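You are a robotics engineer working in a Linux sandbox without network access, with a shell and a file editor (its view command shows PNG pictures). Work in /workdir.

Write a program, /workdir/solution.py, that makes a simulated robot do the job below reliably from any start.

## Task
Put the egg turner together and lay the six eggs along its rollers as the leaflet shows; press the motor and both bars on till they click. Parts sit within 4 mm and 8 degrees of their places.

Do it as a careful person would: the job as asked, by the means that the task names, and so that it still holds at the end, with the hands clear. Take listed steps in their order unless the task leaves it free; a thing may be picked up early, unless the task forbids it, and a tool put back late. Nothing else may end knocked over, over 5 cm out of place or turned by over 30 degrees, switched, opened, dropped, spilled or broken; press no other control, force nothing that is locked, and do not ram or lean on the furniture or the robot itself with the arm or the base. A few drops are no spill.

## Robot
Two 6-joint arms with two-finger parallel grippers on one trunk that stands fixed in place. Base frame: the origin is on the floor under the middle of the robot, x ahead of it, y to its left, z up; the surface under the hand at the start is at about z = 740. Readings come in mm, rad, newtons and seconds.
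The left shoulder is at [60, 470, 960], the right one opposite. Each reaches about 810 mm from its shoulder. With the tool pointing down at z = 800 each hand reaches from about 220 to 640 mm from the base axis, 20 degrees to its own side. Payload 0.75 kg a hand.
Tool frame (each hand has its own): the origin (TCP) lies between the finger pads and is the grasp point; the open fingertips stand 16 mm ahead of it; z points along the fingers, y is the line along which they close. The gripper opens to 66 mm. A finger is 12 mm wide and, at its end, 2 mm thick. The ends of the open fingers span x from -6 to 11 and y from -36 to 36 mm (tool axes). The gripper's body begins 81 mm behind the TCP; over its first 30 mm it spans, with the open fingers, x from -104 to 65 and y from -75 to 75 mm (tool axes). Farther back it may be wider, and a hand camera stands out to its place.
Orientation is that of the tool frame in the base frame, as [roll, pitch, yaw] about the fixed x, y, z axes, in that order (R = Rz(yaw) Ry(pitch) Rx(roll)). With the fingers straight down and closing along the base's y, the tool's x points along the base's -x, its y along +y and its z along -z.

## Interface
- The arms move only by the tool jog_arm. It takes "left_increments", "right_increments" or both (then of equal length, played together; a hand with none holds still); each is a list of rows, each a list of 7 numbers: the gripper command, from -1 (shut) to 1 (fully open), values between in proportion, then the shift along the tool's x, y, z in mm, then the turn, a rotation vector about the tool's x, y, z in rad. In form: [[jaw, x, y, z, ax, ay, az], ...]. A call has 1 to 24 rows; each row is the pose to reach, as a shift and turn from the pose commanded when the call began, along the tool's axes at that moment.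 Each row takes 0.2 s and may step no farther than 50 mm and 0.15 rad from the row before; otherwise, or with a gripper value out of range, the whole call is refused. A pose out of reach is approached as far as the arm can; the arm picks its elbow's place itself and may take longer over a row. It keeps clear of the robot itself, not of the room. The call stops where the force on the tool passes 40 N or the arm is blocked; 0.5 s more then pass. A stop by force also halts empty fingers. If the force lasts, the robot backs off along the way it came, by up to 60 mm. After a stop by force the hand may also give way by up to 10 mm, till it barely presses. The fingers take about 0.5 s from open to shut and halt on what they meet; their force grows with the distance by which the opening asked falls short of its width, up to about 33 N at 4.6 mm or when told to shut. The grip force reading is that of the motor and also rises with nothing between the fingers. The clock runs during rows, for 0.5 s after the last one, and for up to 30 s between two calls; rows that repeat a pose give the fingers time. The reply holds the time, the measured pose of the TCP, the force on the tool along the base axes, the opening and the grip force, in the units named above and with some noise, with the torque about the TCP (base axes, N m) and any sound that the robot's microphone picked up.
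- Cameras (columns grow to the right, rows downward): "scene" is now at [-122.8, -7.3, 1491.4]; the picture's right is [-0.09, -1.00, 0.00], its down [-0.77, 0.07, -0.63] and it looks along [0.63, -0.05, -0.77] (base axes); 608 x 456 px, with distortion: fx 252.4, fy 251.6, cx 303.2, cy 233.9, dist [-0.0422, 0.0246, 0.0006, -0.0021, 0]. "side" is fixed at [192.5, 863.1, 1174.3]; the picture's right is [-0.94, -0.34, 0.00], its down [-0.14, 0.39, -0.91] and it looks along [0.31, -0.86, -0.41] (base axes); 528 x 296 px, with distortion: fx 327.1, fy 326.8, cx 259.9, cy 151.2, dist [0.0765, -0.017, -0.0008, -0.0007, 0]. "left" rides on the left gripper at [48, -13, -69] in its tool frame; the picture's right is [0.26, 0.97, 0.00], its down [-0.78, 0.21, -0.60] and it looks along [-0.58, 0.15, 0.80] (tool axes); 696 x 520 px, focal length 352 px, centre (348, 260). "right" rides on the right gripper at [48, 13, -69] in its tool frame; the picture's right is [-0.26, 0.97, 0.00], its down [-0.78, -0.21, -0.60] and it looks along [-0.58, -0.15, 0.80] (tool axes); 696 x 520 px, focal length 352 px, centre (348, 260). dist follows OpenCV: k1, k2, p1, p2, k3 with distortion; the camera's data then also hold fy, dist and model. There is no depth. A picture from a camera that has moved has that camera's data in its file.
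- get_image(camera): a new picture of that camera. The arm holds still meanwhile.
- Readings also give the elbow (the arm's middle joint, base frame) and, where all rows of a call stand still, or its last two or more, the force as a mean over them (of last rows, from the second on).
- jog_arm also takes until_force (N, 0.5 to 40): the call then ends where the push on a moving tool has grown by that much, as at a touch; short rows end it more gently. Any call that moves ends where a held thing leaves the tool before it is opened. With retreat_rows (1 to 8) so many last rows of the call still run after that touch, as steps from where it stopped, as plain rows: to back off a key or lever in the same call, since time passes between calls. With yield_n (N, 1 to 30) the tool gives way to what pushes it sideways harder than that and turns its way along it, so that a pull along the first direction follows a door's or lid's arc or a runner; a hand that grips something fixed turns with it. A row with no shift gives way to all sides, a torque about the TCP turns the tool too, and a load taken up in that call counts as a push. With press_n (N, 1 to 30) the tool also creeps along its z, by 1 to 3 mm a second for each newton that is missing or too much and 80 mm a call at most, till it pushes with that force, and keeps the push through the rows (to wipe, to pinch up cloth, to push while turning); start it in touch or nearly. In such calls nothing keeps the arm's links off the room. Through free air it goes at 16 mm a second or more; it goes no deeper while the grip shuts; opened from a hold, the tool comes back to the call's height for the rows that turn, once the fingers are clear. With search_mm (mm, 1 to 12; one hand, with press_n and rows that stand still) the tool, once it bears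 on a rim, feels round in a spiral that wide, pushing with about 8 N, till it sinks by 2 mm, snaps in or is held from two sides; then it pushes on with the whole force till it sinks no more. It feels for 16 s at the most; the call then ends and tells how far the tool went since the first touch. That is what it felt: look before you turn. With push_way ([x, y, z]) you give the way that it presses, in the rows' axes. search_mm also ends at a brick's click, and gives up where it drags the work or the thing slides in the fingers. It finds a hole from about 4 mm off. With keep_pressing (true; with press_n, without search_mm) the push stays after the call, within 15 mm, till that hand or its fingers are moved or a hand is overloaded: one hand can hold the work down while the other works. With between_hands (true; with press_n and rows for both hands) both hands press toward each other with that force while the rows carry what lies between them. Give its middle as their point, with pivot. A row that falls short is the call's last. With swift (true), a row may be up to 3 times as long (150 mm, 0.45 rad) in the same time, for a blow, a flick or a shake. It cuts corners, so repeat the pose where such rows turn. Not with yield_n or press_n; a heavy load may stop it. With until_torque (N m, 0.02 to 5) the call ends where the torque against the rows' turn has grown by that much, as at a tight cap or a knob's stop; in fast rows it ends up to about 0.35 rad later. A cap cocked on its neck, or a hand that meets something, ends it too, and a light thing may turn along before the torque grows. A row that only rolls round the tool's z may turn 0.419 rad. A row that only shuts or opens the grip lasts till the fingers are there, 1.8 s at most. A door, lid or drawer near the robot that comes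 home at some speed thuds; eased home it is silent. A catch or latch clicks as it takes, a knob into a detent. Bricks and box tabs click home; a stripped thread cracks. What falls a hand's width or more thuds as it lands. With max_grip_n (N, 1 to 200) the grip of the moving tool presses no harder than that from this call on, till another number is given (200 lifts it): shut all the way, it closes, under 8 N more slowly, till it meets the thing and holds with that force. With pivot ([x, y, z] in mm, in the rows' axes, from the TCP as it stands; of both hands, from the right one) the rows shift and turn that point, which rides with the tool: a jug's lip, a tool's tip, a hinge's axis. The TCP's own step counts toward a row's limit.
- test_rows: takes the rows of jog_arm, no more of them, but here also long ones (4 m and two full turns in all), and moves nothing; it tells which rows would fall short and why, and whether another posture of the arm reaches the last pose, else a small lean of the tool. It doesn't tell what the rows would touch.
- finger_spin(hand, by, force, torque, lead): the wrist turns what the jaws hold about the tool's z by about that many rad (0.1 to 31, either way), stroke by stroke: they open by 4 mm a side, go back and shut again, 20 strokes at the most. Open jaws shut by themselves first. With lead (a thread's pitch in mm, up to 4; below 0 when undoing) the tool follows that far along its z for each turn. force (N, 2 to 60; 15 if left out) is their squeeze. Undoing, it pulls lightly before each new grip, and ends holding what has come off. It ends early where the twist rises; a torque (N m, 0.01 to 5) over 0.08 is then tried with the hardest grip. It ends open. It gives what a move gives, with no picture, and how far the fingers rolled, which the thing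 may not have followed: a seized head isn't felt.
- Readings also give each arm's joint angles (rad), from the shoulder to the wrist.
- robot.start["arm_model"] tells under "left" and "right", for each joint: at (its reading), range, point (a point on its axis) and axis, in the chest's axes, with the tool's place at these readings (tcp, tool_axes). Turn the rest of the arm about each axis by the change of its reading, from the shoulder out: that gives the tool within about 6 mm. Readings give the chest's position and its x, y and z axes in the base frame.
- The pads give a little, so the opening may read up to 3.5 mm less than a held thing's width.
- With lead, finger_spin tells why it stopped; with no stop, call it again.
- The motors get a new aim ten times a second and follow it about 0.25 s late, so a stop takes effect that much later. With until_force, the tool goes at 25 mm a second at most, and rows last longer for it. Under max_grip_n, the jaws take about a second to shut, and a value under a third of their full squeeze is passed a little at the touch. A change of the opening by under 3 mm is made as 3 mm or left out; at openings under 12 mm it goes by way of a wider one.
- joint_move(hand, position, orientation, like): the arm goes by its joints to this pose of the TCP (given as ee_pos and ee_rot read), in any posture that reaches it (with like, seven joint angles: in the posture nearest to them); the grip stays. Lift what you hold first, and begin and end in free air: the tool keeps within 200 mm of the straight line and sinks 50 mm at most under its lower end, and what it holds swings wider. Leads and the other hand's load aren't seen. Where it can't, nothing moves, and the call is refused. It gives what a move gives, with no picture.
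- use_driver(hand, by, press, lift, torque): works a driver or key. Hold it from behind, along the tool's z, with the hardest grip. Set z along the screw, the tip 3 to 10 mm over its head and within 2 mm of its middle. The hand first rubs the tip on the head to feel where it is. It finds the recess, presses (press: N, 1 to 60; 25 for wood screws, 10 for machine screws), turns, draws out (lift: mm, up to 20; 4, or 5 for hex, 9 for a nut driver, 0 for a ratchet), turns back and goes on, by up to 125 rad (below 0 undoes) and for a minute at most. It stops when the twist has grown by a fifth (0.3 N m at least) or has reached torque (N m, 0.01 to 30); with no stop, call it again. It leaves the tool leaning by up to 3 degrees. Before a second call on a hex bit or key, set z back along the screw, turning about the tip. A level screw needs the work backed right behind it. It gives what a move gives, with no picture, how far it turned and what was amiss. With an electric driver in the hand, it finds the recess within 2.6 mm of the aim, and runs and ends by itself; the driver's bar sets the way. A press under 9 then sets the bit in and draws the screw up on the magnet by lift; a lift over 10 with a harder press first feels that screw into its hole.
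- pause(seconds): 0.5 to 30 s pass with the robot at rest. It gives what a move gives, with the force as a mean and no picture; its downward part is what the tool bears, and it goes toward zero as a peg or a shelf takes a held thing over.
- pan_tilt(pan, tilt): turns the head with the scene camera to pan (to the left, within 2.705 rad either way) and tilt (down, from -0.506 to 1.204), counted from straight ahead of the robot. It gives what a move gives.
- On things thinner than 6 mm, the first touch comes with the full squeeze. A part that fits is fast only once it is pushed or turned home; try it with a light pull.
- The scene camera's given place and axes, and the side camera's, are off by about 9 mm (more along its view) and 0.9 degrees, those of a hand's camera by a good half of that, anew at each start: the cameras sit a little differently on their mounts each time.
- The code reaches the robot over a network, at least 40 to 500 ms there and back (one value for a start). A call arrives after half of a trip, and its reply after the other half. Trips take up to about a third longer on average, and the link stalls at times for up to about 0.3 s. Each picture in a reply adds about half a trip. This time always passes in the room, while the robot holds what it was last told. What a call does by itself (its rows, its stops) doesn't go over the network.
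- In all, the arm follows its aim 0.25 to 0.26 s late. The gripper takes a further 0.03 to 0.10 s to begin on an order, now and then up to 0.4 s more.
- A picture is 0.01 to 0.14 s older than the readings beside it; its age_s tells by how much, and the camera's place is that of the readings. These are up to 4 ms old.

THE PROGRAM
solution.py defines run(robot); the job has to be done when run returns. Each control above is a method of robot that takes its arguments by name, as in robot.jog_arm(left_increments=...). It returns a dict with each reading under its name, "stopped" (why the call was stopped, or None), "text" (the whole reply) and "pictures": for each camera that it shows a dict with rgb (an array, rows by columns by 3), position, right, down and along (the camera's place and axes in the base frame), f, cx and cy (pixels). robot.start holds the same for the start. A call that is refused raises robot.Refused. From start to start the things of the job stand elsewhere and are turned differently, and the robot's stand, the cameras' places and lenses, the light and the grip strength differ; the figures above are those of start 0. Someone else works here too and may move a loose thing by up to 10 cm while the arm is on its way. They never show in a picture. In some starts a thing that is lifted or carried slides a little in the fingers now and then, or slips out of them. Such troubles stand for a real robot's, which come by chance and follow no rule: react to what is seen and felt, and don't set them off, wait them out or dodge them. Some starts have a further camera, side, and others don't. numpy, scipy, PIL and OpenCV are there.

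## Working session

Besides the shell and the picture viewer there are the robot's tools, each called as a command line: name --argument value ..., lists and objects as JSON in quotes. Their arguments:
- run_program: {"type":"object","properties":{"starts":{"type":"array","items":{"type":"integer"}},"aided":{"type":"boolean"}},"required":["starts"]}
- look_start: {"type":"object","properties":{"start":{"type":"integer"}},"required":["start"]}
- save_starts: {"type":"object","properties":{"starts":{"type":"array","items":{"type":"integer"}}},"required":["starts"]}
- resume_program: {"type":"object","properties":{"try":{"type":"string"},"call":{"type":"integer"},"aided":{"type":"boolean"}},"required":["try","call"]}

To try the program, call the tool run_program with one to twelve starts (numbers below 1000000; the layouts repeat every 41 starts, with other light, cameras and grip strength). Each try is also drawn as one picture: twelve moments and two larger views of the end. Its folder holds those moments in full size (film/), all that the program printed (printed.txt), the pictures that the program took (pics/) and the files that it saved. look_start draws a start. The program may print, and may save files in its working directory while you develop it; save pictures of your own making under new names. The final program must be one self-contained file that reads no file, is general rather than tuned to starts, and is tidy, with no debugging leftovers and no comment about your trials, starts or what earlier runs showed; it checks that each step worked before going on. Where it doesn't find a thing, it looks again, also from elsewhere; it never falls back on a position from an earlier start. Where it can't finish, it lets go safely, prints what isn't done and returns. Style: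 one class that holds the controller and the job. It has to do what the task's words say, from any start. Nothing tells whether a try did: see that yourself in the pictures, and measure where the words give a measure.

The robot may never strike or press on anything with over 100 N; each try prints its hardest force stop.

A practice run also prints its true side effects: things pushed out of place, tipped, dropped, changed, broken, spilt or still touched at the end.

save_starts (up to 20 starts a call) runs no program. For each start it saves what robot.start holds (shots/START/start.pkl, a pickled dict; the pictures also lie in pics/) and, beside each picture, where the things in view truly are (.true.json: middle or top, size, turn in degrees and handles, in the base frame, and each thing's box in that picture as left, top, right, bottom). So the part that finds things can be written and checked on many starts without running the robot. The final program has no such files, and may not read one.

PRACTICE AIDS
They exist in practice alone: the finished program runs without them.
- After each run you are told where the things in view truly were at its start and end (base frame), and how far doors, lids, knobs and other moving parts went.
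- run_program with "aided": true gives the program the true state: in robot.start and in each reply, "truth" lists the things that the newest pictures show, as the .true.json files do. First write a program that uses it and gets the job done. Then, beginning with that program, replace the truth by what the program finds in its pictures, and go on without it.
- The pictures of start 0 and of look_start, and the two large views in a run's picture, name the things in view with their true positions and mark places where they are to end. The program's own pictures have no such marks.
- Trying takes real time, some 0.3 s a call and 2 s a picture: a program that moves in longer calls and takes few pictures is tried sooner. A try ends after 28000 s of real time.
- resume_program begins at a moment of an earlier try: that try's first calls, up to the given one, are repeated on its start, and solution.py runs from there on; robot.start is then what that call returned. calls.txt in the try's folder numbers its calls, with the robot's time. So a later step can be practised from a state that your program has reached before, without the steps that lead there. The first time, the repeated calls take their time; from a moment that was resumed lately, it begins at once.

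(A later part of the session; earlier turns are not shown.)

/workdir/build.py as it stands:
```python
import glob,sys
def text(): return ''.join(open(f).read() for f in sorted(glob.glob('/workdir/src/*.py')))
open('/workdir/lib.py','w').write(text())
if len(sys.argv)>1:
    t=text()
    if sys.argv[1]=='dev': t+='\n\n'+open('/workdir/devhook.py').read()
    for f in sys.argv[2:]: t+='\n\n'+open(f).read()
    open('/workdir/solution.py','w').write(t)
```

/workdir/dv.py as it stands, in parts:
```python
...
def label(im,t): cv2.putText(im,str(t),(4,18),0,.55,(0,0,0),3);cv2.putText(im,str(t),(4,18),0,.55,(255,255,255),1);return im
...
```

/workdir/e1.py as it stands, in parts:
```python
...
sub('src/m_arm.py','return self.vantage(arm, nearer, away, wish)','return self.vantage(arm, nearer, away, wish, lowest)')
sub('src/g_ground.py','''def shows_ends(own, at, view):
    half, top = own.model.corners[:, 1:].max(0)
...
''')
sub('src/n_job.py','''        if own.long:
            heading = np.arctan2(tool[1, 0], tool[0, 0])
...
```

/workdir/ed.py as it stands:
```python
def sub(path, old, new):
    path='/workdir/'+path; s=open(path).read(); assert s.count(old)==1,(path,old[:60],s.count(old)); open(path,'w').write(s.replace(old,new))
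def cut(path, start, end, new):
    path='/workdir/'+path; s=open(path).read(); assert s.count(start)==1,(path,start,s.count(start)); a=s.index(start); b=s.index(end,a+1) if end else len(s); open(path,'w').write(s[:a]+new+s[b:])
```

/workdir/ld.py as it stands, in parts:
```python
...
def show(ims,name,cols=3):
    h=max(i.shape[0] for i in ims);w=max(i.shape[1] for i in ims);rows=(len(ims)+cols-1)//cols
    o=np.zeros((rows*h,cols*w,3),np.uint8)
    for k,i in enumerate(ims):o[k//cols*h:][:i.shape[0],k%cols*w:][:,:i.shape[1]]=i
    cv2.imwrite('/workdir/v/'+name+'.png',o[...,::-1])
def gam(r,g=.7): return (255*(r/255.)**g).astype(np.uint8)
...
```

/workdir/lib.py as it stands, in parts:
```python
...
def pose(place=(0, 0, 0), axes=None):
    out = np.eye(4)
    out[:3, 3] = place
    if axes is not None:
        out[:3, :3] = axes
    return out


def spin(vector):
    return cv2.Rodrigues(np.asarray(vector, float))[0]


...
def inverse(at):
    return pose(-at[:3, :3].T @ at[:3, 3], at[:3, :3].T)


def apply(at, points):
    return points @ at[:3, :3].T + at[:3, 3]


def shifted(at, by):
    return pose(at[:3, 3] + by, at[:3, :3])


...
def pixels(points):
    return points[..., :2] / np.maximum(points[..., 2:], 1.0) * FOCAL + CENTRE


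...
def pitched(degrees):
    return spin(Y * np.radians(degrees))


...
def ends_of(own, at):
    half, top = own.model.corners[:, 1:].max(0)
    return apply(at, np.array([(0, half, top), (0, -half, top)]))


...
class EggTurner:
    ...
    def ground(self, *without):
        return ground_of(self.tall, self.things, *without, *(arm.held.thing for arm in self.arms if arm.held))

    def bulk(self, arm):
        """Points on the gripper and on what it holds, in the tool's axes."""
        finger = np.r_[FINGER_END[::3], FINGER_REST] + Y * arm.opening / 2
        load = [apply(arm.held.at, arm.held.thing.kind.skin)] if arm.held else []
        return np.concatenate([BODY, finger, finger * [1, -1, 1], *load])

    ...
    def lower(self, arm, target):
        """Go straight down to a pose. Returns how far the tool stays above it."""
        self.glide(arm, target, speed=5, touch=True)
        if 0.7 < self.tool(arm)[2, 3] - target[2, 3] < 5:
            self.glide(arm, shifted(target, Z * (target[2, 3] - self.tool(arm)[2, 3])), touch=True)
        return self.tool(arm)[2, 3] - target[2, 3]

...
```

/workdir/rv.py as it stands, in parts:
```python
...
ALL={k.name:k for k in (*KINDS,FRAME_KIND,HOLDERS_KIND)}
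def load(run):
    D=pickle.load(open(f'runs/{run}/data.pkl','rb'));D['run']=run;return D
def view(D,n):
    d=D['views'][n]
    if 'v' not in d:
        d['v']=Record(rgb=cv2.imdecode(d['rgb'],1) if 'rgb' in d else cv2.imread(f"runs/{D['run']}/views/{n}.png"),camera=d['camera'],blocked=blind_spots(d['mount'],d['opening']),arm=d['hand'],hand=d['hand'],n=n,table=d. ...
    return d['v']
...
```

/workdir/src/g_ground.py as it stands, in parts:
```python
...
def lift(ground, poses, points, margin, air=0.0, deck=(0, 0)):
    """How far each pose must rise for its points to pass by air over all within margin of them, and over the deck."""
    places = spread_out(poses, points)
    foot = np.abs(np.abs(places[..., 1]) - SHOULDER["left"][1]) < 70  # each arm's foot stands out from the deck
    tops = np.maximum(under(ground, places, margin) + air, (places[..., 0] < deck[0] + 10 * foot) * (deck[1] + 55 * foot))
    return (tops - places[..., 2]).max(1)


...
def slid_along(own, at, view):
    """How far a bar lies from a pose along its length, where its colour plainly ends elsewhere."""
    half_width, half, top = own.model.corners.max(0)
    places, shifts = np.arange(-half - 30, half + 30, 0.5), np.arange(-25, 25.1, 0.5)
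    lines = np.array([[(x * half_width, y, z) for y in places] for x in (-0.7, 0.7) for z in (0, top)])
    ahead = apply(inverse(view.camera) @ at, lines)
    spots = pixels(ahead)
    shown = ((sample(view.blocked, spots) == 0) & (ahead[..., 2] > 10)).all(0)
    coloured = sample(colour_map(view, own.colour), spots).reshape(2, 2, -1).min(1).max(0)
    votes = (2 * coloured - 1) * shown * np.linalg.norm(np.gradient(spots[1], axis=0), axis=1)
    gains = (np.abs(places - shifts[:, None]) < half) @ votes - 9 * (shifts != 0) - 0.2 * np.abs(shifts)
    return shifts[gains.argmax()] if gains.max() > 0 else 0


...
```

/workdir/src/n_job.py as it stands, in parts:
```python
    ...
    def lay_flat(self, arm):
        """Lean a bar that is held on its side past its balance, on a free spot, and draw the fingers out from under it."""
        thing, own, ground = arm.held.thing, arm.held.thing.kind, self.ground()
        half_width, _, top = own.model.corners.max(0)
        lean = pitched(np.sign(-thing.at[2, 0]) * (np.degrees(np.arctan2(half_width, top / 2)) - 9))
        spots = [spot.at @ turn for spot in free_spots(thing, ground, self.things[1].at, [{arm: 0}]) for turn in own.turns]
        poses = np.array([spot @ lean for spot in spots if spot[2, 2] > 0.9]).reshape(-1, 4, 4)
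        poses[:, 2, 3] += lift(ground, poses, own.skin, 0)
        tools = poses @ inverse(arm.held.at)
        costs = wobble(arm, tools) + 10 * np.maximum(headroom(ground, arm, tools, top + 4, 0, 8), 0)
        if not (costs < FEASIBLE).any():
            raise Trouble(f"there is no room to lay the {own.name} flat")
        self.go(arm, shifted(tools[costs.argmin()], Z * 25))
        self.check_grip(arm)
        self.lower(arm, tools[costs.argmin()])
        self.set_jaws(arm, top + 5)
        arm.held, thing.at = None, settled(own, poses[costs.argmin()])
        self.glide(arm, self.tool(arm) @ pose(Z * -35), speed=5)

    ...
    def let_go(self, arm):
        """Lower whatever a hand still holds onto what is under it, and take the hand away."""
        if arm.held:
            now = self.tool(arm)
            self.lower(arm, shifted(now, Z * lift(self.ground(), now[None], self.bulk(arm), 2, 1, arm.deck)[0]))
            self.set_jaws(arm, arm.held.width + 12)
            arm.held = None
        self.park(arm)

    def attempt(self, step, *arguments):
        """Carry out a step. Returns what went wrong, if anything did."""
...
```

View /workdir/runs/053_start908/film.png

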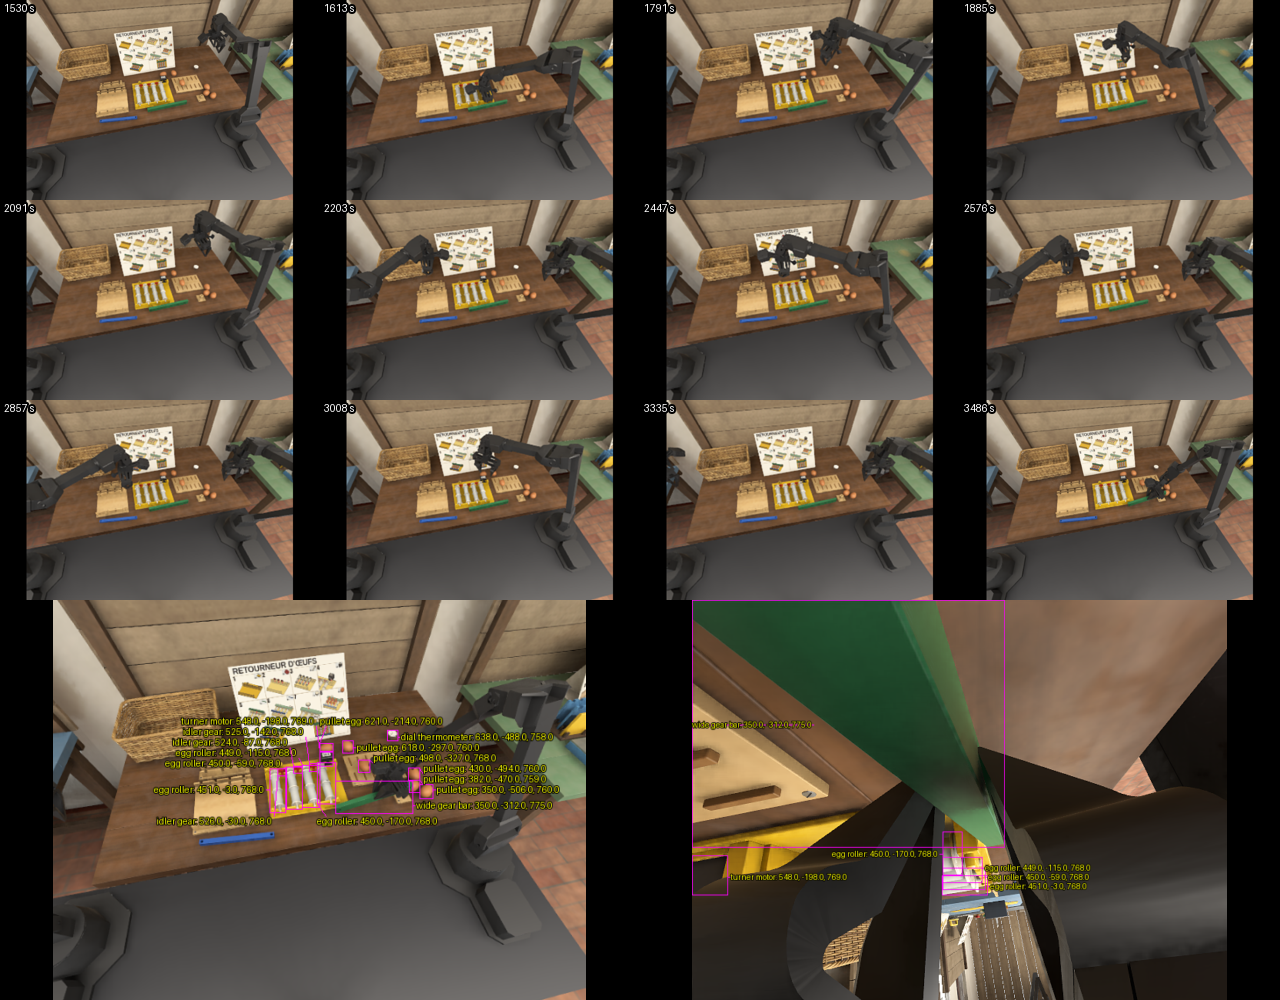

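```bash
cd /workdir && sed -n '2045,2125p' runs/053_start908/log.txt | grep -v "^  File\|^    [a-z~^]*[(~^]" | cut -c1-200 | tail -52; echo ......; sed -n '2466,2700p' runs/053_start908/log.txt | cut -c1-220 | grep -v "refit\|^  File"
```

```text
put_aside right (t=3068)
  place right <[ 345.2 -192.5  755. ] t90> (t=3068)
    travel right <[ 339.7 -233.8  821.7] t2> 
      #1347 jog_arm r 7 F [0.2 0.5 1.7] w 14.0 32.6  
      miss [-0.9 -0.5 -0.7] [ 0.1 -6.7  0.5]
    look V238 right GIVEN [ 0.2 -0.2 -0.2]
    see_held right V238 
      refit F96 wide bar V238 s0.91 n274 [ 0.6  1.4 -1.1] [-0.1 -1.7 -0.2]
      SLID wide bar 25.0 V238
    travel right <[ 340.9 -255.2  796.9] t3> 
      #1349 jog_arm r 6 F [1.1 0.4 2.1] w 14.0 32.9  
      miss [-0.  -0.6  0.7] [-3.2  2.9 -0.7]
    look V239 right GIVEN [-0.1 -0.2  0. ]
    see_held right V239 
      refit F97 wide bar V239 s0.91 n297 [-0.   0.3 -0.2] [-0.4 -0.3  0.1]
      SLID wide bar 18.5 V239
    line_up right <[ 341.8 -269.   788.8] t3> arr 0.70 
      glide right <[ 341.8 -269.   793.3] t3> 
        #1351 jog_arm r 7 F [ 4.1  1.9 -2.9] w 14.0 32.6  
        miss [-0.1 -0.7 -1.4] [0.8 6.4 1.7]
      glide right <[ 341.8 -269.   791.8] t3> 
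        #1352 jog_arm r 2 F [ 3.7  3.5 -3.1] w 14.0 32.9  
        miss [ 0.7 -0.1  0. ] [ 0.1 -2.7  2.8]
      glide right <[ 341.8 -269.   790.3] t3> 
        #1353 jog_arm r 3 F [2.1 0.5 0.7] w 14.0 33.4  
        miss [1.2 0.9 1.2] [ 3.9 -7.2 -4.2]
      glide right <[ 341.8 -269.   788.8] t3> 
        #1354 jog_arm r 5 F [-1.4 -1.5  1. ] w 14.0 33.1  
        miss [ 0.3  0.1 -0.4] [ 0.2 -1.6  0.9]
    lower right <[ 341.8 -269.   776.3] t3> 
      glide right <[ 341.8 -269.   776.3] t3> 
        #1355 jog_arm r 6 F [0.2 1.1 1.9] w 14.0 33.2  
        miss [0.1 0.  0.3] [-1.4 -1.6  2.3]
      -> 0.30
    set_jaws right 26.67 
      #1356 jog_arm r 1 F [-1.1 -0.8  1.4] w 27.0 0.1  
    glide right <[ 341.4 -269.4  834.3] t3> 
      #1357 jog_arm r 13 F [ 0.1 -0.4 -3.1] w 27.0 0.0  
      miss [ 0.5 -0.5 -0.7] [-3.3  2.6 -0.4]
    set_jaws right 66.00 
      #1358 jog_arm r 1 F [ 1.7  1.1 -2.6] w 66.0 0.1  
    look V240 right GIVEN [-0.3 -0.1 -0.1]
    see_part wide bar[ 345.2 -192.5  755. ] [V240] 4 
      refit F98 wide bar V240 s0.79 n357 [-2.7  0.4  4.8] [-0.1  1.3  0.2]
      -> True
    SEEN True wide bar[ 343.  -192.1  755.2] x [-0.0, 0.0, 1.0] seat None TRUE [335, -246, 755] yaw 93 tilt 90
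survey (t=3087)
  inspect (t=3087)
    set_jaws left 66.00 
      #1360 jog_arm l 1 F [ 0.1  0.1 -0.1] w 66.0 0.1  
    glide right <[ 343.5 -268.8  865. ] t3> 
      #1361 jog_arm r 8 F [ 1.1 -0.2 -3.4] w 66.0 0.0  
......
PLAN at call 1496 wide bar move(right wide bar[ 346.1 -249.5  755.2] [ 464.9 -580.1  755. ] g167 c14.0 pick0.0 o27 place0.0 l0.5) seatNone 0.8s
pick move(right wide bar[ 346.1 -249.5  755.2] [ 464.9 -580.1  755. ] g167 c14.0 pick0.0 o27 place0.0 l0.5) seatNone (t=3398)
  set_jaws right 66.00 (t=3398)
    #1497 jog_arm r 1 F [ 0.8  0.9 -3.2] w 66.0 0.1  
  travel right <[ 345.7 -335.4  966. ] t0> (t=3400)
    #1498 jog_arm r 20 F [ 4.4  3.7 -1.2] w 66.0 0.0  
    #1499 jog_arm r 19 F [4.7 2.6 0. ] w 66.0 0.1  
    miss [ 0.5 -1.1  0.1] [-2.8  2.3 -1. ]
  look V292 right GIVEN [-0.1  0.   0.1]
  see_frame V292 (t=3409)
    -> True
  recognise wide bar[ 346.1 -249.5  755.2] V292 (t=3409)
    see_part wide bar[ 346.1 -249.5  755.2] [V292] 6 
      -> True
    SEEN True wide bar[ 346.  -246.2  755.1] x [0.0, -0.0, 1.0] seat None TRUE [335, -246, 755] yaw 93 tilt 90
    -> True
  travel right <[ 343.7 -357.7  805.4] t0> (t=3409)
    #1501 jog_arm r 14 F [2.1 0.9 2.2] w 66.0 0.1  
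    miss [-0.5 -0.8  0.6] [-2.   3.7  2.7]
  look V293 right GIVEN [-0.3 -0.1  0.2]
  recognise wide bar[ 346.  -246.2  755.1] V293 (t=3414)
    see_part wide bar[ 346.  -246.2  755.1] [V293] 6 
      -> True
    SEEN True wide bar[ 346.  -245.9  755.4] x [0.0, -0.0, 1.0] seat None TRUE [335, -246, 755] yaw 93 tilt 90
    -> True
  travel right <[ 338.6 -242.9  796.7] t0> (t=3414)
    #1503 jog_arm r 13 F [-3.5 -2.8  0.9] w 66.0 0.1  
    miss [ 0.3 -0.4 -0.1] [ 3.7  0.6 -7.1]
  look V294 right GIVEN [-0.1 -0.  -0.1]
  see_part wide bar[ 346.  -245.9  755.4] [V294] 2 (t=3418)
    -> True
  SEEN True wide bar[ 346.8 -245.9  754.1] x [-0.02, -0.02, 1.0] seat None TRUE [335, -246, 755] yaw 93 tilt 90
  set_jaws right 26.61 (t=3418)
    #1505 jog_arm r 1 F [-3.5 -3.3  0.6] w 27.0 0.1  
  line_up right <[ 339.  -243.2  786.3] t1> [[ 3.5  0.  16. ]] 1.00 (t=3420)
    glide right <[ 339.  -243.2  790.8] t1> 
      #1506 jog_arm r 5 F [0.9 0.4 1.4] w 27.0 0.0  
      miss [-0.2 -0.6 -0.8] [-5.9  3.9  2. ]
  lower right <[ 339.  -243.2  773. ] t1> (t=3421)
    glide right <[ 339.  -243.2  773. ] t1> 
      #1507 jog_arm r 7 F [1.9 0.3 2.7] w 27.0 0.0  
      miss [-0.5 -1.1  0. ] [-2.4 -2.3  2.6]
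    -> 0.03
  set_jaws right 0 200 (t=3423)
    #1508 jog_arm r 1 F [1.3 0.4 5.4] w 14.0 33.2  
  look V295 right GIVEN [-0.1 -0.1  0. ]
  see_held right V295 (t=3424)
    SLID wide bar 25.0 V295
  glide right <[ 338.4 -244.1  799.9] t1> (t=3424)
    #1510 jog_arm r 9 F [-0.3 -0.3 -4.6] w 14.0 33.0  
    miss [-0.2 -1.  -2.5] [-5.1  0.3  1.4]
  -> True
lay_flat right (t=3427)
  !! VALUE Traceback (most recent call last):
    r = f(s, *a, **k)
    poses = np.array([spot @ lean for spot in spots if spot[2, 2] > 0.9]).reshape(-1, 4, 4)
                      ~~~~~^~~~~~
ValueError: matmul: Input operand 1 has a mismatch in its core dimension 0, with gufunc signature (n?,k),(k,m?)->(n?,m?) (size 3 is different from 4)

!! STEP ValueError matmul: Input operand 1 has a mismatch in its core dimension 0, with gufunc signature (n?,k),(k,m?)->(n?,m?) (size 3 is different from 4) Traceback (most recent call last):
    step(*arguments)
    ~~~~^^^^^^^^^^^^
    self.advance(self.undone()[0])
    ~~~~~~~~~~~~^^^^^^^^^^^^^^^^^^
    self.lay_flat(move.arm)
    ~~~~~~~~~~~~~^^^^^^^^^^
    r = f(s, *a, **k)
    poses = np.array([spot @ lean for spot in spots if spot[2, 2] > 0.9]).reshape(-1, 4, 4)
                      ~~~~~^~~~~~
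ValueError: matmul: Input operand 1 has a mismatch in its core dimension 0, with gufunc signature (n?,k),(k,m?)->(n?,m?) (size 3 is different from 4)

glide right <[ 338.2 -245.1  865. ] t1> (t=3427)
  #1511 jog_arm r 10 F [-0.2  0.9 -3.6] w 14.0 33.3  
  miss [ 0.   0.1 -0.3] [ 0.  -1.4 -2.9]
put_aside right (t=3430)
  place right <[ 346.8 -245.9  754.1] t88> (t=3430)
    travel right <[ 339.8 -269.4  820.2] t1> 
      #1512 jog_arm r 8 F [0.9 0.3 1.6] w 14.0 33.3  
      miss [-0.5 -1.1 -0.2] [ 2.8 -1.1  2.3]
    look V296 right GIVEN [-0.1 -0.3 -0.3]
    see_held right V296 
      SLID wide bar 25.0 V296
    travel right <[ 341.5 -294.4  794.2] t2> 
      #1514 jog_arm r 6 F [1.2 2.8 4. ] w 14.0 33.0  
      miss [0.6 0.6 1.1] [-3.1 -5.9  8.2]
    look V297 right GIVEN [-0.  -0.1  0.4]
    see_held right V297 
      SLID wide bar 25.0 V297
    line_up right <[ 343.5 -321.4  785.2] t9> arr 0.70 
      glide right <[ 343.5 -321.4  789.7] t9> 
        #1516 jog_arm r 9 F [3.3 4.  0.9] w 14.0 32.3  
        miss [1.4 0.8 1.4] [ 1.8 -7.4 -1.6]
      glide right <[ 343.5 -321.4  788.2] t9> 
        #1517 jog_arm r 5 F [-1.4  1.4  9.8] w 14.0 32.5  
        miss [1.5 0.7 3. ] [ 1.8 -7.4 -1.6]
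      glide right <[ 343.5 -321.4  786.7] t9> 
        #1518 jog_arm r 4 F [-3.4 -2.7 21.2] w 14.0 32.7  
        miss [2.1 1.2 4.4] [  6.2 -10.9  -4.2]
      glide right <[ 343.5 -321.4  785.2] t9> 
        #1519 jog_arm r 5 F [-6.2 -2.1 23. ] w 14.0 33.0  
        miss [2.2 1.3 5.8] [  6.4 -12.8  -0.5]
      glide right <[ 343.5 -321.4  795.2] t9> 
        #1520 jog_arm r 5 F [-0.1  0.2 -4.2] w 14.0 33.3  
        miss [-0.5 -1.1 -1.7] [-1.6  2.1  3.8]
      glide right <[ 343.5 -321.4  789.7] t9> 
        #1521 jog_arm r 5 F [-6.1 -3.9 18.4] w 14.0 33.6  
        miss [-0.3 -1.   1.6] [-1.8  4.1  4.2]
      glide right <[ 343.5 -321.4  788.2] t9> 
        #1522 jog_arm r 4 F [-5.2 -6.5 28.4] w 14.0 33.0  
        miss [ 0.7 -0.1  2.9] [ 1.1 -2.5 -1.9]
    lower right <[ 343.5 -321.4  772.7] t9> 
      glide right <[ 343.5 -321.4  772.7] t9> 
        #1523 jog_arm r 7 F [-1.6  0.8  0.5] w 14.0 32.6 stopped in row 4 (right hand): the force on the tool passed its limit at 43 N (the readings are from after the stops so far: 1, the hardest at 43 N
        !! the right arm was stopped
      !! the right arm was stopped
    !! the right arm was stopped
  !! the right arm was stopped
!! STEP Trouble the right arm was stopped 
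glide right <[ 345.7 -319.9  865. ] t9> (t=3450)
  #1524 jog_arm r 11 F [-0.2  0.2 -4.4] w 14.0 33.1  stops so far: 1, the hardest at 43 N
  miss [3.6 0.4 3.5] [  3.3 -19.2   2.5]
put_aside right (t=3453)
  place right <[ 346.8 -245.9  754.1] t88> (t=3453)
    take_command right 
      #1525 joint_move r 0 F [ 4.1  1.7 -2.7] w 14.0 33.4  stops so far: 1, the hardest at 43 N
    travel right <[ 343.5 -321.4  819.2] t9> 
      #1526 jog_arm r 7 F [ 0.2 -0.7  1. ] w 14.0 31.8  stops so far: 1, the hardest at 43 N
      miss [-2.1  0.1  0.1] [2.3 0.4 5.5]
    look V298 right GIVEN [-0.1 -0.1  0.2]
    see_held right V298 
    travel right <[ 343.8 -323.5  810.3] t18> 
      #1528 jog_arm r 9 F [0.5 0.3 0.5] w 14.0 32.6  stops so far: 1, the hardest at 43 N
      miss [-0.1 -0.1 -0.4] [-4.6 -2.7  1.2]
    glide right <[ 343.8 -323.5  789.3] t18> 
      #1529 jog_arm r 7 F [-1.   2.2  5.4] w 14.0 32.8  stops so far: 1, the hardest at 43 N
      miss [1.  0.  1.8] [ 0.5  0.4 -2.3]
    look V299 right GIVEN [-0.1 -0.3  0.2]
    see_held right V299 
    line_up right <[ 343.4 -321.4  781. ] t28> arr 0.70 
      glide right <[ 343.4 -321.4  785.5] t28> 
        #1531 jog_arm r 8 F [ 0.  -2.6 13.3] w 14.0 33.0  stops so far: 1, the hardest at 43 N
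        miss [ 3.5 -0.3  3.9] [  5.8 -13.   -2. ]
      glide right <[ 343.4 -321.4  784. ] t28> 
        #1532 jog_arm r 5 F [-1.9 -4.9 20.2] w 14.0 33.1  stops so far: 1, the hardest at 43 N
        miss [3.8 0.2 5.3] [  9.2 -17.6  -4.9]
      glide right <[ 343.4 -321.4  782.5] t28> 
        #1533 jog_arm r 5 F [-5.7 -4.7 22.2] w 14.0 33.0  stops so far: 1, the hardest at 43 N
        miss [4.1 0.9 6.8] [  9.1 -16.   -5.9]
      glide right <[ 343.4 -321.4  781. ] t28> 
        #1534 jog_arm r 5 F [-4.3 -3.9 27. ] w 14.0 33.7  stops so far: 1, the hardest at 43 N
        miss [4.5 1.5 8.2] [ 12.6 -20.5  -2.9]
      glide right <[ 343.4 -321.4  791. ] t28> 
        #1535 jog_arm r 5 F [ 3.6 -0.5 -2.3] w 14.0 33.0  stops so far: 1, the hardest at 43 N
        miss [ 0.5  0.2 -0.9] [-3.1 -2.5 -2.3]
      glide right <[ 343.4 -321.4  785.5] t28> 
        #1536 jog_arm r 5 F [-6.6 -2.9 23.8] w 14.0 33.1  stops so far: 1, the hardest at 43 N
        miss [1.1 0.7 3.7] [ 3.9 -4.8 -0.1]
      glide right <[ 343.4 -321.4  784. ] t28> 
        #1537 jog_arm r 4 F [-6.4 -3.  27.7] w 14.0 33.2  stops so far: 1, the hardest at 43 N
        miss [2.  0.9 5. ] [ 8.2 -8.3 -0.5]
      glide right <[ 343.4 -321.4  782.5] t28> 
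        #1538 jog_arm r 5 F [-6.3 -4.9 31.6] w 14.0 32.8  stops so far: 1, the hardest at 43 N
        miss [2.8 1.8 6.5] [ 10.8 -14.   -0.9]
      glide right <[ 343.4 -321.4  781. ] t28> 
        #1539 jog_arm r 5 F [-7.6 -4.8 35.6] w 14.0 33.3  stops so far: 1, the hardest at 43 N
        miss [3.3 2.1 7.8] [ 11.5 -19.7   4.7]
      glide right <[ 343.4 -321.4  791. ] t28> 
        #1540 jog_arm r 5 F [ 3.6  1.2 -2.8] w 14.0 32.9  stops so far: 1, the hardest at 43 N
        miss [-1.2 -0.3 -1.1] [-3.6  1.   4.7]
      glide right <[ 343.4 -321.4  785.5] t28> 
        #1541 jog_arm r 5 F [-14.4  -2.5  29. ] w 14.0 32.8  stops so far: 1, the hardest at 43 N
        miss [ 0.2 -0.3  3.5] [-3.3 -0.8 -6.2]
      glide right <[ 343.4 -321.4  784. ] t28> 
        #1542 jog_arm r 4 F [-10.7  -2.8  29.8] w 14.0 32.2  stops so far: 1, the hardest at 43 N
        miss [2.5 0.9 4.7] [  4.7 -12.4  -4.5]
    lower right <[ 343.4 -321.4  768.5] t28> 
      glide right <[ 343.4 -321.4  768.5] t28> 
        #1543 jog_arm r 8 F [1.  1.  1.1] w 14.0 32.4 stopped in row 5 (right hand): the force on the tool passed its limit at 42 N (the readings are from after the stops so far: 2, the hardest at 43 N
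        !! the right arm was stopped
      !! the right arm was stopped
    !! the right arm was stopped
  !! the right arm was stopped
!! STEP Trouble the right arm was stopped 
let_go left (t=3484)
let_go right (t=3484)
  lower right <[ 348.7 -318.3  773.5] t29> (t=3484)
    glide right <[ 348.7 -318.3  773.5] t29> 
      #1544 jog_arm r 6 F [-1.7  0.9  2. ] w 14.0 33.2 stopped in row 6 (right hand): the force on the tool passed its limit at 40 N (the readings are from after the stops so far: 3, the hardest at 43 N
      !! the right arm was stopped
    !! the right arm was stopped
  !! the right arm was stopped
!! STEP Trouble the right arm was stopped 
```

```bash
cd /workdir && rm -rf runs/053_*/pics && cat > /tmp/e.py <<'E'
import sys; sys.path.insert(0,'/workdir')
from ed import *
N='src/n_job.py'
sub(N,'''lean = pitched(np.sign(-thing.at[2, 0]) * (np.degrees(np.arctan2(half_width, top / 2)) - 9))''','''lean = pose(axes=spin(Y * np.sign(-thing.at[2, 0]) * (np.arctan2(half_width, top / 2) - 0.16)))''')
sub(N,'''            self.lower(arm, shifted(now, Z * lift(self.ground(), now[None], self.bulk(arm), 2, 1, arm.deck)[0]))
''','''            self.attempt(self.lower, arm, shifted(now, Z * lift(self.ground(), now[None], self.bulk(arm), 2, 1, arm.deck)[0]))
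''')
G='src/g_ground.py'
sub(G,'''    return shifts[gains.argmax()] if gains.max() > 0 else 0''','''    return shifts[gains.argmax()] if gains.max() > 0 and at[2, 2] > 0.7 else 0''')
sub(G,'''"""How far a bar lies from a pose along its length, where its colour plainly ends elsewhere."""''','''"""How far a level bar lies from a pose along its length, where its colour plainly ends elsewhere."""''')
E
python /tmp/e.py && python build.py && python build.py dev && python - <<'E'
import re,glob
zs=[]
for f in glob.glob('/workdir/runs/0[345]*/log.txt'):
    if '053_' in f: continue
    L=open(f).read().split('\n');ind=None
    for i,l in enumerate(L):
        d=len(l)-len(l.lstrip())
        if ind is not None and d<=ind: ind=None
        if l.lstrip().startswith('line_up'): ind=d
        elif ind is not None and l.lstrip().startswith('miss'):
            z=float(re.findall(r'-?\d+\.?\d*',l)[2]); zs.append((z,f,i))
zs.sort(reverse=True);print(len(zs));[print(z) for z in zs[:15]]
E
```

```text
6067
(19.2, '/workdir/runs/033_start10/log.txt', 202)
(18.9, '/workdir/runs/033_start10/log.txt', 217)
(18.0, '/workdir/runs/033_start10/log.txt', 259)
(18.0, '/workdir/runs/033_start10/log.txt', 244)
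(17.6, '/workdir/runs/033_start10/log.txt', 199)
(17.3, '/workdir/runs/033_start10/log.txt', 214)
(16.7, '/workdir/runs/033_start10/log.txt', 256)
(16.7, '/workdir/runs/033_start10/log.txt', 241)
(16.3, '/workdir/runs/033_start10/log.txt', 196)
(16.2, '/workdir/runs/033_start10/log.txt', 226)
(16.1, '/workdir/runs/033_start10/log.txt', 211)
(15.6, '/workdir/runs/033_start10/log.txt', 268)
(15.4, '/workdir/runs/033_start10/log.txt', 253)
(15.4, '/workdir/runs/033_start10/log.txt', 238)
(15.1, '/workdir/runs/033_start10/log.txt', 208)
```

resume_program --try "051_start908" --call 645 --aided true

```text
start 908: the program ran to its end; ended at 2856 s after 566 calls; force stops 4, the hardest at 42 N; side effects: none; picture: runs/054_start908/film.png
truly, at the start (base frame, mm): egg roller middle [443.0, 247.0, 768.0], turned -90.0 degrees; egg roller middle [468.0, 353.0, 758.0], turned 95.0 degrees; egg roller middle [443.0, 151.0, 768.0], turned -90.0 degrees; egg roller middle [443.0, 102.0, 768.0], turned -90.0 degrees; idler gear middle [629.0, 269.0, 753.0], turned 58.0 degrees; idler gear middle [612.0, 55.0, 753.0], turned -177.0 degrees; idler gear middle [622.0, -148.0, 753.0], turned 166.0 degrees; dial thermometer middle [638.0, -488.0, 758.0], turned -140.0 degrees; pullet egg middle [498.0, -327.0, 768.0], turned 91.0 degrees; pullet egg middle [350.0, -506.0, 760.0], turned -140.0 degrees; pullet egg middle [382.0, -470.0, 759.0], turned 33.0 degrees; pullet egg middle [430.0, -494.0, 760.0], turned 92.0 degrees; pullet egg middle [621.0, -214.0, 760.0], turned 1.0 degrees; pullet egg middle [618.0, -297.0, 760.0], turned -80.0 degrees; turner motor middle [525.0, -504.0, 761.0], turned -154.0 degrees; wide gear bar middle [313.0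, -187.0, 747.0], turned 91.0 degrees
truly, at the end (base frame, mm): egg roller middle [451.0, -2.0, 768.0], turned -90.0 degrees; egg roller middle [451.0, -59.0, 768.0], turned -90.0 degrees; egg roller middle [449.0, -115.0, 768.0], turned -90.0 degrees; egg roller middle [450.0, -171.0, 768.0], turned -90.0 degrees; idler gear middle [524.0, -87.0, 768.0], turned -90.0 degrees; idler gear middle [525.0, -142.0, 768.0], turned -90.0 degrees; idler gear middle [525.0, -31.0, 768.0], turned 90.0 degrees; dial thermometer middle [562.0, -27.0, 769.0], turned -90.0 degrees; pullet egg middle [475.0, -87.0, 787.0], turned -90.0 degrees; pullet egg middle [409.0, -87.0, 787.0], turned -90.0 degrees; pullet egg middle [473.0, -143.0, 786.0], turned 90.0 degrees; pullet egg middle [474.0, -30.0, 786.0], turned -90.0 degrees; pullet egg middle [408.0, -143.0, 787.0], turned -90.0 degrees; pullet egg middle [408.0, -30.0, 786.0], turned -90.0 degrees; turner motor middle [548.0, -199.0, 769.0], turned -90.0 degrees; wide gear bar middle [526.0, -100.0, 791.0], turned -90.0 degrees
Not sure: the wide bar is in its place and was pressed hard, but no click was heard
Done.
calls 1211 views 90 t 2856.0 cpu 51 MB 337
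```

```bash
cd /workdir; ls resume.txt; grep -n "!!\|PLAN\|lay_flat\|SEEN.*wide\|^pick\|^place\|^press\|push_down\|stopped\|snap\|click" runs/054_start908/log.txt | cut -c1-250 | head -50; awk '/^lay_flat/{f=1} f{print; n++} n>22{exit}' runs/054_start908/log.txt | cut -c1-200
```

```text
resume.txt
1:PLAN at call 645 wide bar move(right wide bar[ 323.1 -176.8  746.5] [ 529.4 -100.6  784.3] g65 c2.1 pick0.4 o45 place0.4 l0.5) seat0 0.2s
2:pick move(right wide bar[ 323.1 -176.8  746.5] [ 529.4 -100.6  784.3] g65 c2.1 pick0.4 o45 place0.4 l0.5) seat0 (t=0)
18:    SEEN True wide bar[ 343.3 -176.   755.1] x [-0.0, -0.0, 1.0] seat None TRUE [332, -176, 755] yaw 92 tilt 90
33:    SEEN True wide bar[ 343.1 -175.2  757.2] x [-0.0, 0.0, 1.0] seat None TRUE [332, -176, 755] yaw 92 tilt 90
39:PLAN at call 655 wide bar move(right wide bar[ 343.1 -175.2  757.2] [ 464.9 -580.1  755. ] g176 c14.4 pick0.0 o27 place0.0 l0.5) seatNone 0.8s
40:pick move(right wide bar[ 343.1 -175.2  757.2] [ 464.9 -580.1  755. ] g176 c14.4 pick0.0 o27 place0.0 l0.5) seatNone (t=1559)
55:    SEEN True wide bar[ 342.3 -176.4  755.1] x [0.06, 0.0, 1.0] seat None TRUE [332, -176, 755] yaw 92 tilt 90
69:    SEEN True wide bar[ 342.3 -176.   755.4] x [0.0, -0.0, 1.0] seat None TRUE [332, -176, 755] yaw 92 tilt 90
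82:  SEEN True wide bar[ 343.  -175.9  755. ] x [0.0, 0.0, 1.0] seat None TRUE [332, -176, 755] yaw 92 tilt 90
103:lay_flat right (t=1596)
120:PLAN at call 677 wide bar move(right wide bar[ 289.5 -220.3  752.3] [ 464.9 -580.1  755. ] g167 c14.0 pick0.0 o27 place0.0 l0.5) seatNone 0.8s
121:pick move(right wide bar[ 289.5 -220.3  752.3] [ 464.9 -580.1  755. ] g167 c14.0 pick0.0 o27 place0.0 l0.5) seatNone (t=1609)
133:    SEEN True wide bar[ 289.8 -219.5  740.1] x [1.0, 0.0, -0.0] seat None TRUE [283, -219, 756] yaw 90 tilt 132
144:    SEEN True wide bar[ 289.6 -219.5  740.6] x [1.0, 0.01, 0.0] seat None TRUE [283, -219, 756] yaw 90 tilt 132
150:PLAN at call 683 wide bar move(right wide bar[ 289.6 -219.5  740.6] [ 530.  -100.4  784.3] g6 c0.8 pick0.1 o42 place0.7 l0.5) seat0 0.1s
151:pick move(right wide bar[ 289.6 -219.5  740.6] [ 530.  -100.4  784.3] g6 c0.8 pick0.1 o42 place0.7 l0.5) seat0 (t=1624)
163:    SEEN True wide bar[ 289.7 -219.7  740.2] x [1.0, 0.0, -0.0] seat None TRUE [283, -219, 756] yaw 90 tilt 132
174:    SEEN True wide bar[ 289.3 -219.2  740.5] x [1.0, 0.01, 0.0] seat None TRUE [283, -219, 756] yaw 90 tilt 132
183:  SEEN True wide bar[ 289.9 -219.2  740.3] x [1.0, 0.01, 0.0] seat None TRUE [283, -219, 756] yaw 90 tilt 132
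204:place right <[ 530.  -100.4  784.3] t179> 0 (t=1648)
299:  SEEN True wide bar[ 529.1 -100.3  784.2] x [1.0, 0.0, 0.0] seat 0 TRUE [526, -100, 791] yaw -90 tilt 180
300:press wide bar[ 529.1 -100.3  784.2] (t=1694)
301:  push_down wide bar[ 529.1 -100.3  784.2] [ 0.   0.  14.6] (t=1694)
332:    #738 jog_arm r 2 F [4.  2.8 0.3] w 0.0 0.1 stopped in row 2 (right hand): the force on the tool passed its limit at 40 N (the readings are from after the stops so far: 1, the hardest at 40 N
370:    SEEN True wide bar[ 530.  -100.5  784.2] x [1.0, 0.0, -0.0] seat 0 TRUE [525, -100, 791] yaw -90 tilt 180
372:  push_down wide bar[ 530.  -100.5  784.2] [ 0.  79.3 14.6] (t=1766)
407:    #771 jog_arm r 2 F [ 3.5  4.2 -0.2] w 0.0 0.1 stopped in row 2 (right hand): the force on the tool passed its limit at 42 N (the readings are from after the stops so far: 2, the hardest at 42 N
446:    SEEN True wide bar[ 529.7 -100.7  784.2] x [1.0, 0.0, -0.0] seat 0 TRUE [525, -100, 791] yaw -90 tilt 180
448:  push_down wide bar[ 529.7 -100.7  784.2] [  0.  -79.3  14.6] (t=1847)
483:    #804 jog_arm r 2 F [-0.6 -0.2 -0.7] w 0.0 0.1 stopped in row 2 (right hand): the force on the tool passed its limit at 40 N (the readings are from after the stops so far: 3, the hardest at 42 N
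520:    SEEN True wide bar[ 530.1 -100.6  784.2] x [1.0, 0.0, -0.0] seat 0 TRUE [526, -100, 791] yaw -90 tilt 180
522:  push_down wide bar[ 530.1 -100.6  784.2] [ 0.   0.  14.6] (t=1925)
556:    #835 jog_arm r 2 F [ 3.3  2.4 -0.2] w 0.0 0.0 stopped in row 2 (right hand): the force on the tool passed its limit at 40 N (the readings are from after the stops so far: 4, the hardest at 42 N
595:    SEEN True wide bar[ 530.3 -100.6  784.2] x [1.0, 0.0, -0.0] seat 0 TRUE [526, -100, 791] yaw -90 tilt 180
626:PLAN at call 862 narrow bar move(left narrow bar[303.  138.3 741.1] [366.7 -86.7 776.5] g4 c1.4 pick0.4 o28 place0.9 l0.5) seat0 0.2s
627:pick move(left narrow bar[303.  138.3 741.1] [366.7 -86.7 776.5] g4 c1.4 pick0.4 o28 place0.9 l0.5) seat0 (t=2046)
718:place left <[366.7 -86.7 776.5] t179> 0 (t=2101)
861:PLAN at call 931 narrow bar move(right narrow bar[367.4 -90.9 785.9] [366.8 -86.6 776.5] g8 c0.1 pick0.1 o29 place0.1 l0.5) seat0 0.1s
862:pick move(right narrow bar[367.4 -90.9 785.9] [366.8 -86.6 776.5] g8 c0.1 pick0.1 o29 place0.1 l0.5) seat0 (t=2173)
897:press narrow bar[366.3 -86.6 776.4] (t=2210)
898:  push_down narrow bar[366.3 -86.6 776.4] [ 0.   0.  14.6] (t=2210)
928:    #955 jog_arm r 2 F [ 4.1  2.9 19.7] w 0.0 25.7  heard: snap | stops so far: 4, the hardest at 42 N
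966:PLAN at call 970 thermometer move(right thermometer[ 644.6 -487.6  765.3] [566.4 -26.5 775.6] g7 c3.8 pick1.1 o53 place2.7 l13.1) seat0 0.1s
967:pick move(right thermometer[ 644.6 -487.6  765.3] [566.4 -26.5 775.6] g7 c3.8 pick1.1 o53 place2.7 l13.1) seat0 (t=2288)
1009:place right <[566.4 -26.5 775.6] t90> 0 (t=2312)
1118:PLAN at call 1015 egg move(right egg[ 433.6 -493.9  760. ] [478. -31. 787.] g8 c0.9 pick0.1 o52 place0.8 l1.1) seat2 2.6s
1119:pick move(right egg[ 433.6 -493.9  760. ] [478. -31. 787.] g8 c0.9 pick0.1 o52 place0.8 l1.1) seat2 (t=2395)
1184:place right <[478. -31. 787.] t179> 2 (t=2434)
1237:PLAN at call 1046 egg move(right egg[ 502.1 -327.2  768.4] [477.7 -87.1 787. ] g10 c0.5 pick0.0 o52 place0.5 l1.0) seat1 2.3s
1238:pick move(right egg[ 502.1 -327.2  768.4] [477.7 -87.1 787. ] g10 c0.5 pick0.0 o52 place0.5 l1.0) seat1 (t=2464)
lay_flat right (t=1596)
  travel right <[ 294.2 -196.9  797.6] t33> (t=1596)
    #673 jog_arm r 15 F [-4.1 -3.8  0.4] w 14.0 33.2  
    miss [ 1.2 -0.7 -0.8] [-3.1 -7.   0.8]
  lower right <[ 294.2 -196.9  772.6] t33> (t=1599)
    glide right <[ 294.2 -196.9  772.6] t33> 
      #674 jog_arm r 8 F [-2.6 -2.1  4.2] w 14.0 33.2  
      miss [0.3 0.2 0.2] [ 3.7 -4.4  4. ]
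    -> 0.25
  set_jaws right 19.60 (t=1602)
    #675 jog_arm r 1 F [-3.6 -3.   2.4] w 20.0 0.1  
  glide right <[ 314.8 -196.6  800.3] t33> (t=1603)
    #676 jog_arm r 12 F [-0.3 -1.1 -3. ] w 20.0 0.0  
    miss [ 0.  -1.4 -3.5] [-8.1  4.3  0.5]
glide right <[ 314.8 -197.9  865. ] t34> (t=1606)
  #677 jog_arm r 10 F [-1.1 -0.3 -2.8] w 20.0 0.1  
  miss [-0.1 -0.  -1.4] [-0.2 -1.3 -5.2]
PLAN at call 677 wide bar move(right wide bar[ 289.5 -220.3  752.3] [ 464.9 -580.1  755. ] g167 c14.0 pick0.0 o27 place0.0 l0.5) seatNone 0.8s
pick move(right wide bar[ 289.5 -220.3  752.3] [ 464.9 -580.1  755. ] g167 c14.0 pick0.0 o27 place0.0 l0.5) seatNone (t=1609)
  set_jaws right 66.00 (t=1609)
    #678 jog_arm r 1 F [-0.2  0.  -3.2] w 66.0 0.0  
  travel right <[ 285.2 -306.3  963.1] t0> (t=1611)
    #679 jog_arm r 19 F [4.3 2.7 1.7] w 66.0 0.1  
```

```bash
cd /workdir && sed -n 120,203p runs/054_start908/log.txt | grep "look V"; cat > /tmp/c.py <<'E'
import sys; sys.path.insert(0,'/workdir')
from rv import *
def crops(run,n,name,k):
    D=load(run);v=view(D,n);t=[t for t in D['views'][n]['things'] if t['kind']==name][0];own=ALL[name]
    out=[]
    for e in ends_of(own,t['at']):
        p=pixels(apply(inverse(v.camera),e[None]))[0]
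        if 0<p[0]<696 and 0<p[1]<520 and apply(inverse(v.camera),e[None])[0,2]>0:
            im=np.pad(v.rgb,((200,200),(200,200),(0,0)));x,y=(p+200).astype(int)
            out.append(label(cv2.resize(gam(np.ascontiguousarray(im[y-k:y+k,x-k:x+k])),(500,500),interpolation=cv2.INTER_CUBIC),f'{run} V{n}'))
    return out[:1]
ims=[]
for a in sys.argv[1:]:
    run,n,name,k=a.split(',');ims+=crops(run,int(n),name+' bar',int(k))
show(ims,'a',3)
E
python /tmp/c.py 051_start908,108,wide,90 054_start908,6,wide,90 054_start908,8,wide,90 051_start908,107,wide,60 054_start908,5,wide,60 054_start908,7,wide,60
```

```text
  look V6 right GIVEN [-0.3  0.1 -0.2]
  look V7 right GIVEN [ 0.2 -0.2 -0.3]
  look V8 right GIVEN [ 0.1 -0.1 -0. ]
  look V9 right GIVEN [-0.4  0.1  0.1]
  look V10 right GIVEN [-0.3 -0.3 -0.1]
  look V11 right GIVEN [-0.1 -0.1  0. ]
```

View /workdir/v/a.png

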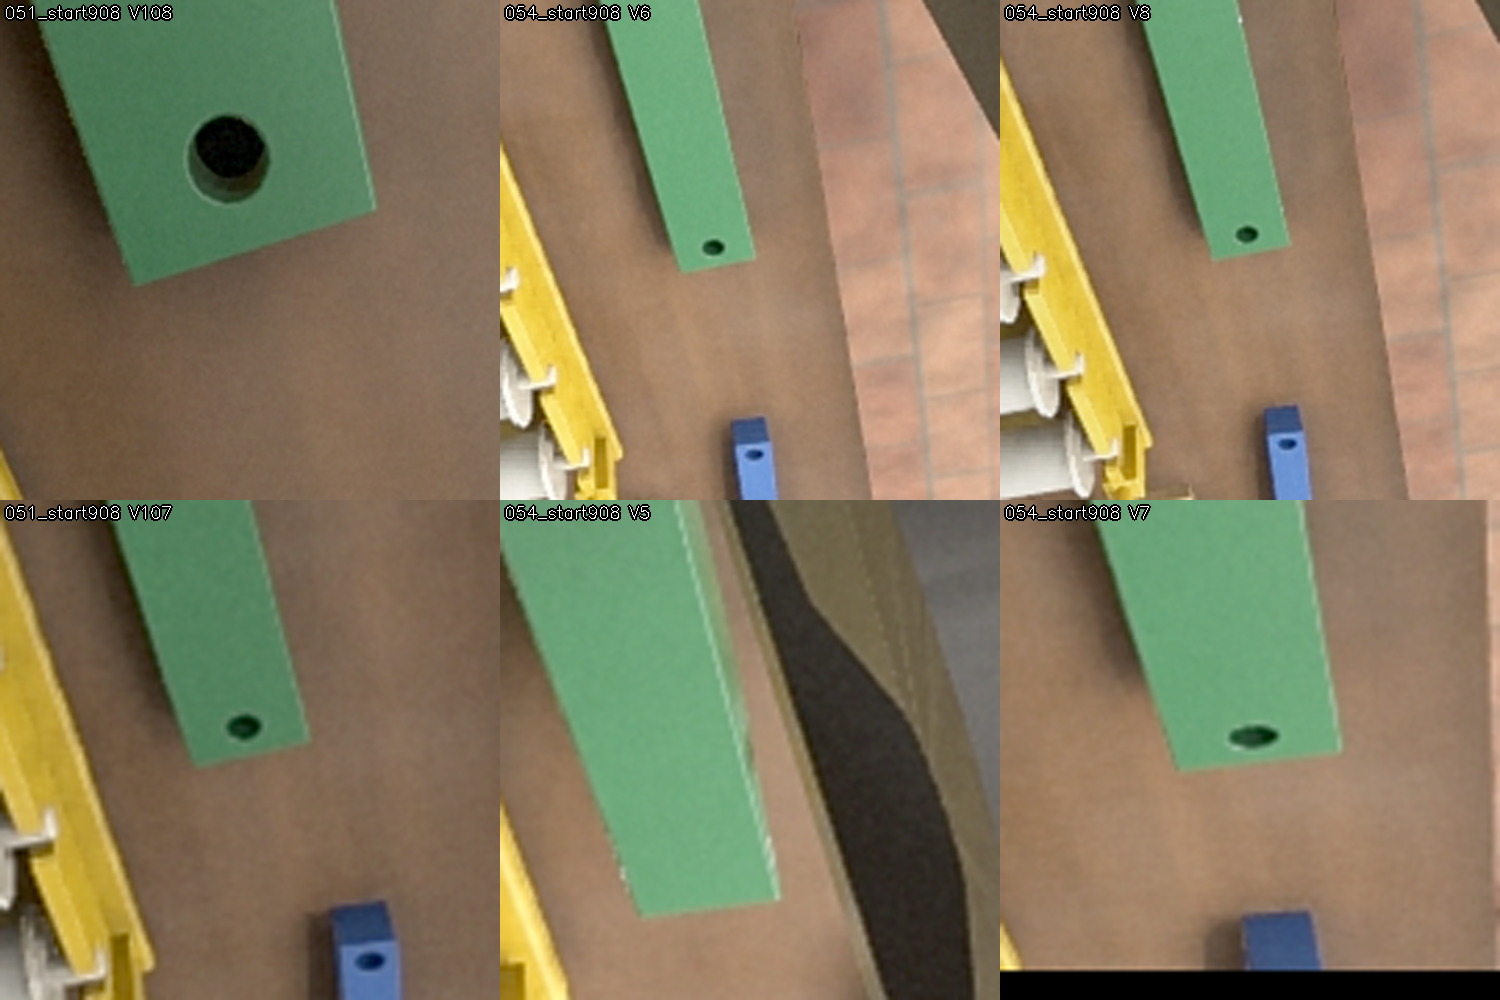

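```bash
cd /workdir && sed -i 's/return out\[:1\]/return out[-1:]/' /tmp/c.py && python /tmp/c.py 051_start908,108,wide,70 054_start908,7,wide,70 054_start908,9,wide,70; sed -n 718,897p runs/054_start908/log.txt | grep -n "lower\|->\|SEEN\|SLID\|line_up\|refit" | cut -c1-170 | head -60
```

```text
14:    refit F37 narrow bar V35 s1.00 n58 [ 0.   0.  -0.1] [-0.1  0.1 -0. ]
16:    -> True
22:    refit F38 narrow bar V36 s0.98 n59 [-0.   0.1 -0.2] [-0.  -0.2  0. ]
24:    -> True
25:  line_up left <[367.  -76.3 809.2] t19> arr 0.70 (t=2117)
62:  lower left <[367.  -76.3 796.7] t19> (t=2138)
66:    -> 9.42
75:    refit F39 narrow bar V37 s0.93 n58 [-0.2  0.3 -0.9] [0.2 0.  0.5]
77:    -> True
78:  line_up left <[367.3 -74.5 810. ] t19> arr 0.70 (t=2143)
115:  lower left <[367.3 -74.5 797.5] t19> (t=2164)
122:    -> 0.88
132:    -> True
134:    refit F40 narrow bar V38 s0.93 n239 [ 0.6 -4.2  7.3] [-0.4  1.6  0.4]
135:    -> True
136:  SEEN True narrow bar[367.3 -86.6 783.7] x [1.0, 0.01, -0.03] seat None 
138:    refit F41 narrow bar V38 s0.95 n237 [ 0.1 -5.   1.5] [-0.3  0.6  0. ]
140:      refit F42 narrow bar V38 s1.00 n237 [ 0.  -0.   0.2] [-0.1  0.1  0. ]
141:      -> True
142:    SEEN True narrow bar[367.4 -90.9 785.9] x [1.0, 0.01, -0.04] seat None 
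143:    -> True
160:    -> True
162:    refit F43 narrow bar V39 s0.87 n315 [1.  2.5 5.2] [ 0.2  1.1 -0.4]
164:      refit F44 narrow bar V39 s0.95 n321 [0.  0.  0.5] [ 0.3  0.3 -0. ]
165:      -> True
166:    SEEN True narrow bar[367.  -86.6 779.5] x [-1.0, 0.0, 0.06] seat None 
167:    -> True
173:    refit F45 narrow bar V40 s0.91 n322 [-0.  -0.1  4.9] [-1.1  0.2  0.1]
174:    -> True
175:  SEEN True narrow bar[366.3 -86.6 776.4] x [-1.0, -0.0, -0.0] seat 0 
176:  -> False
```

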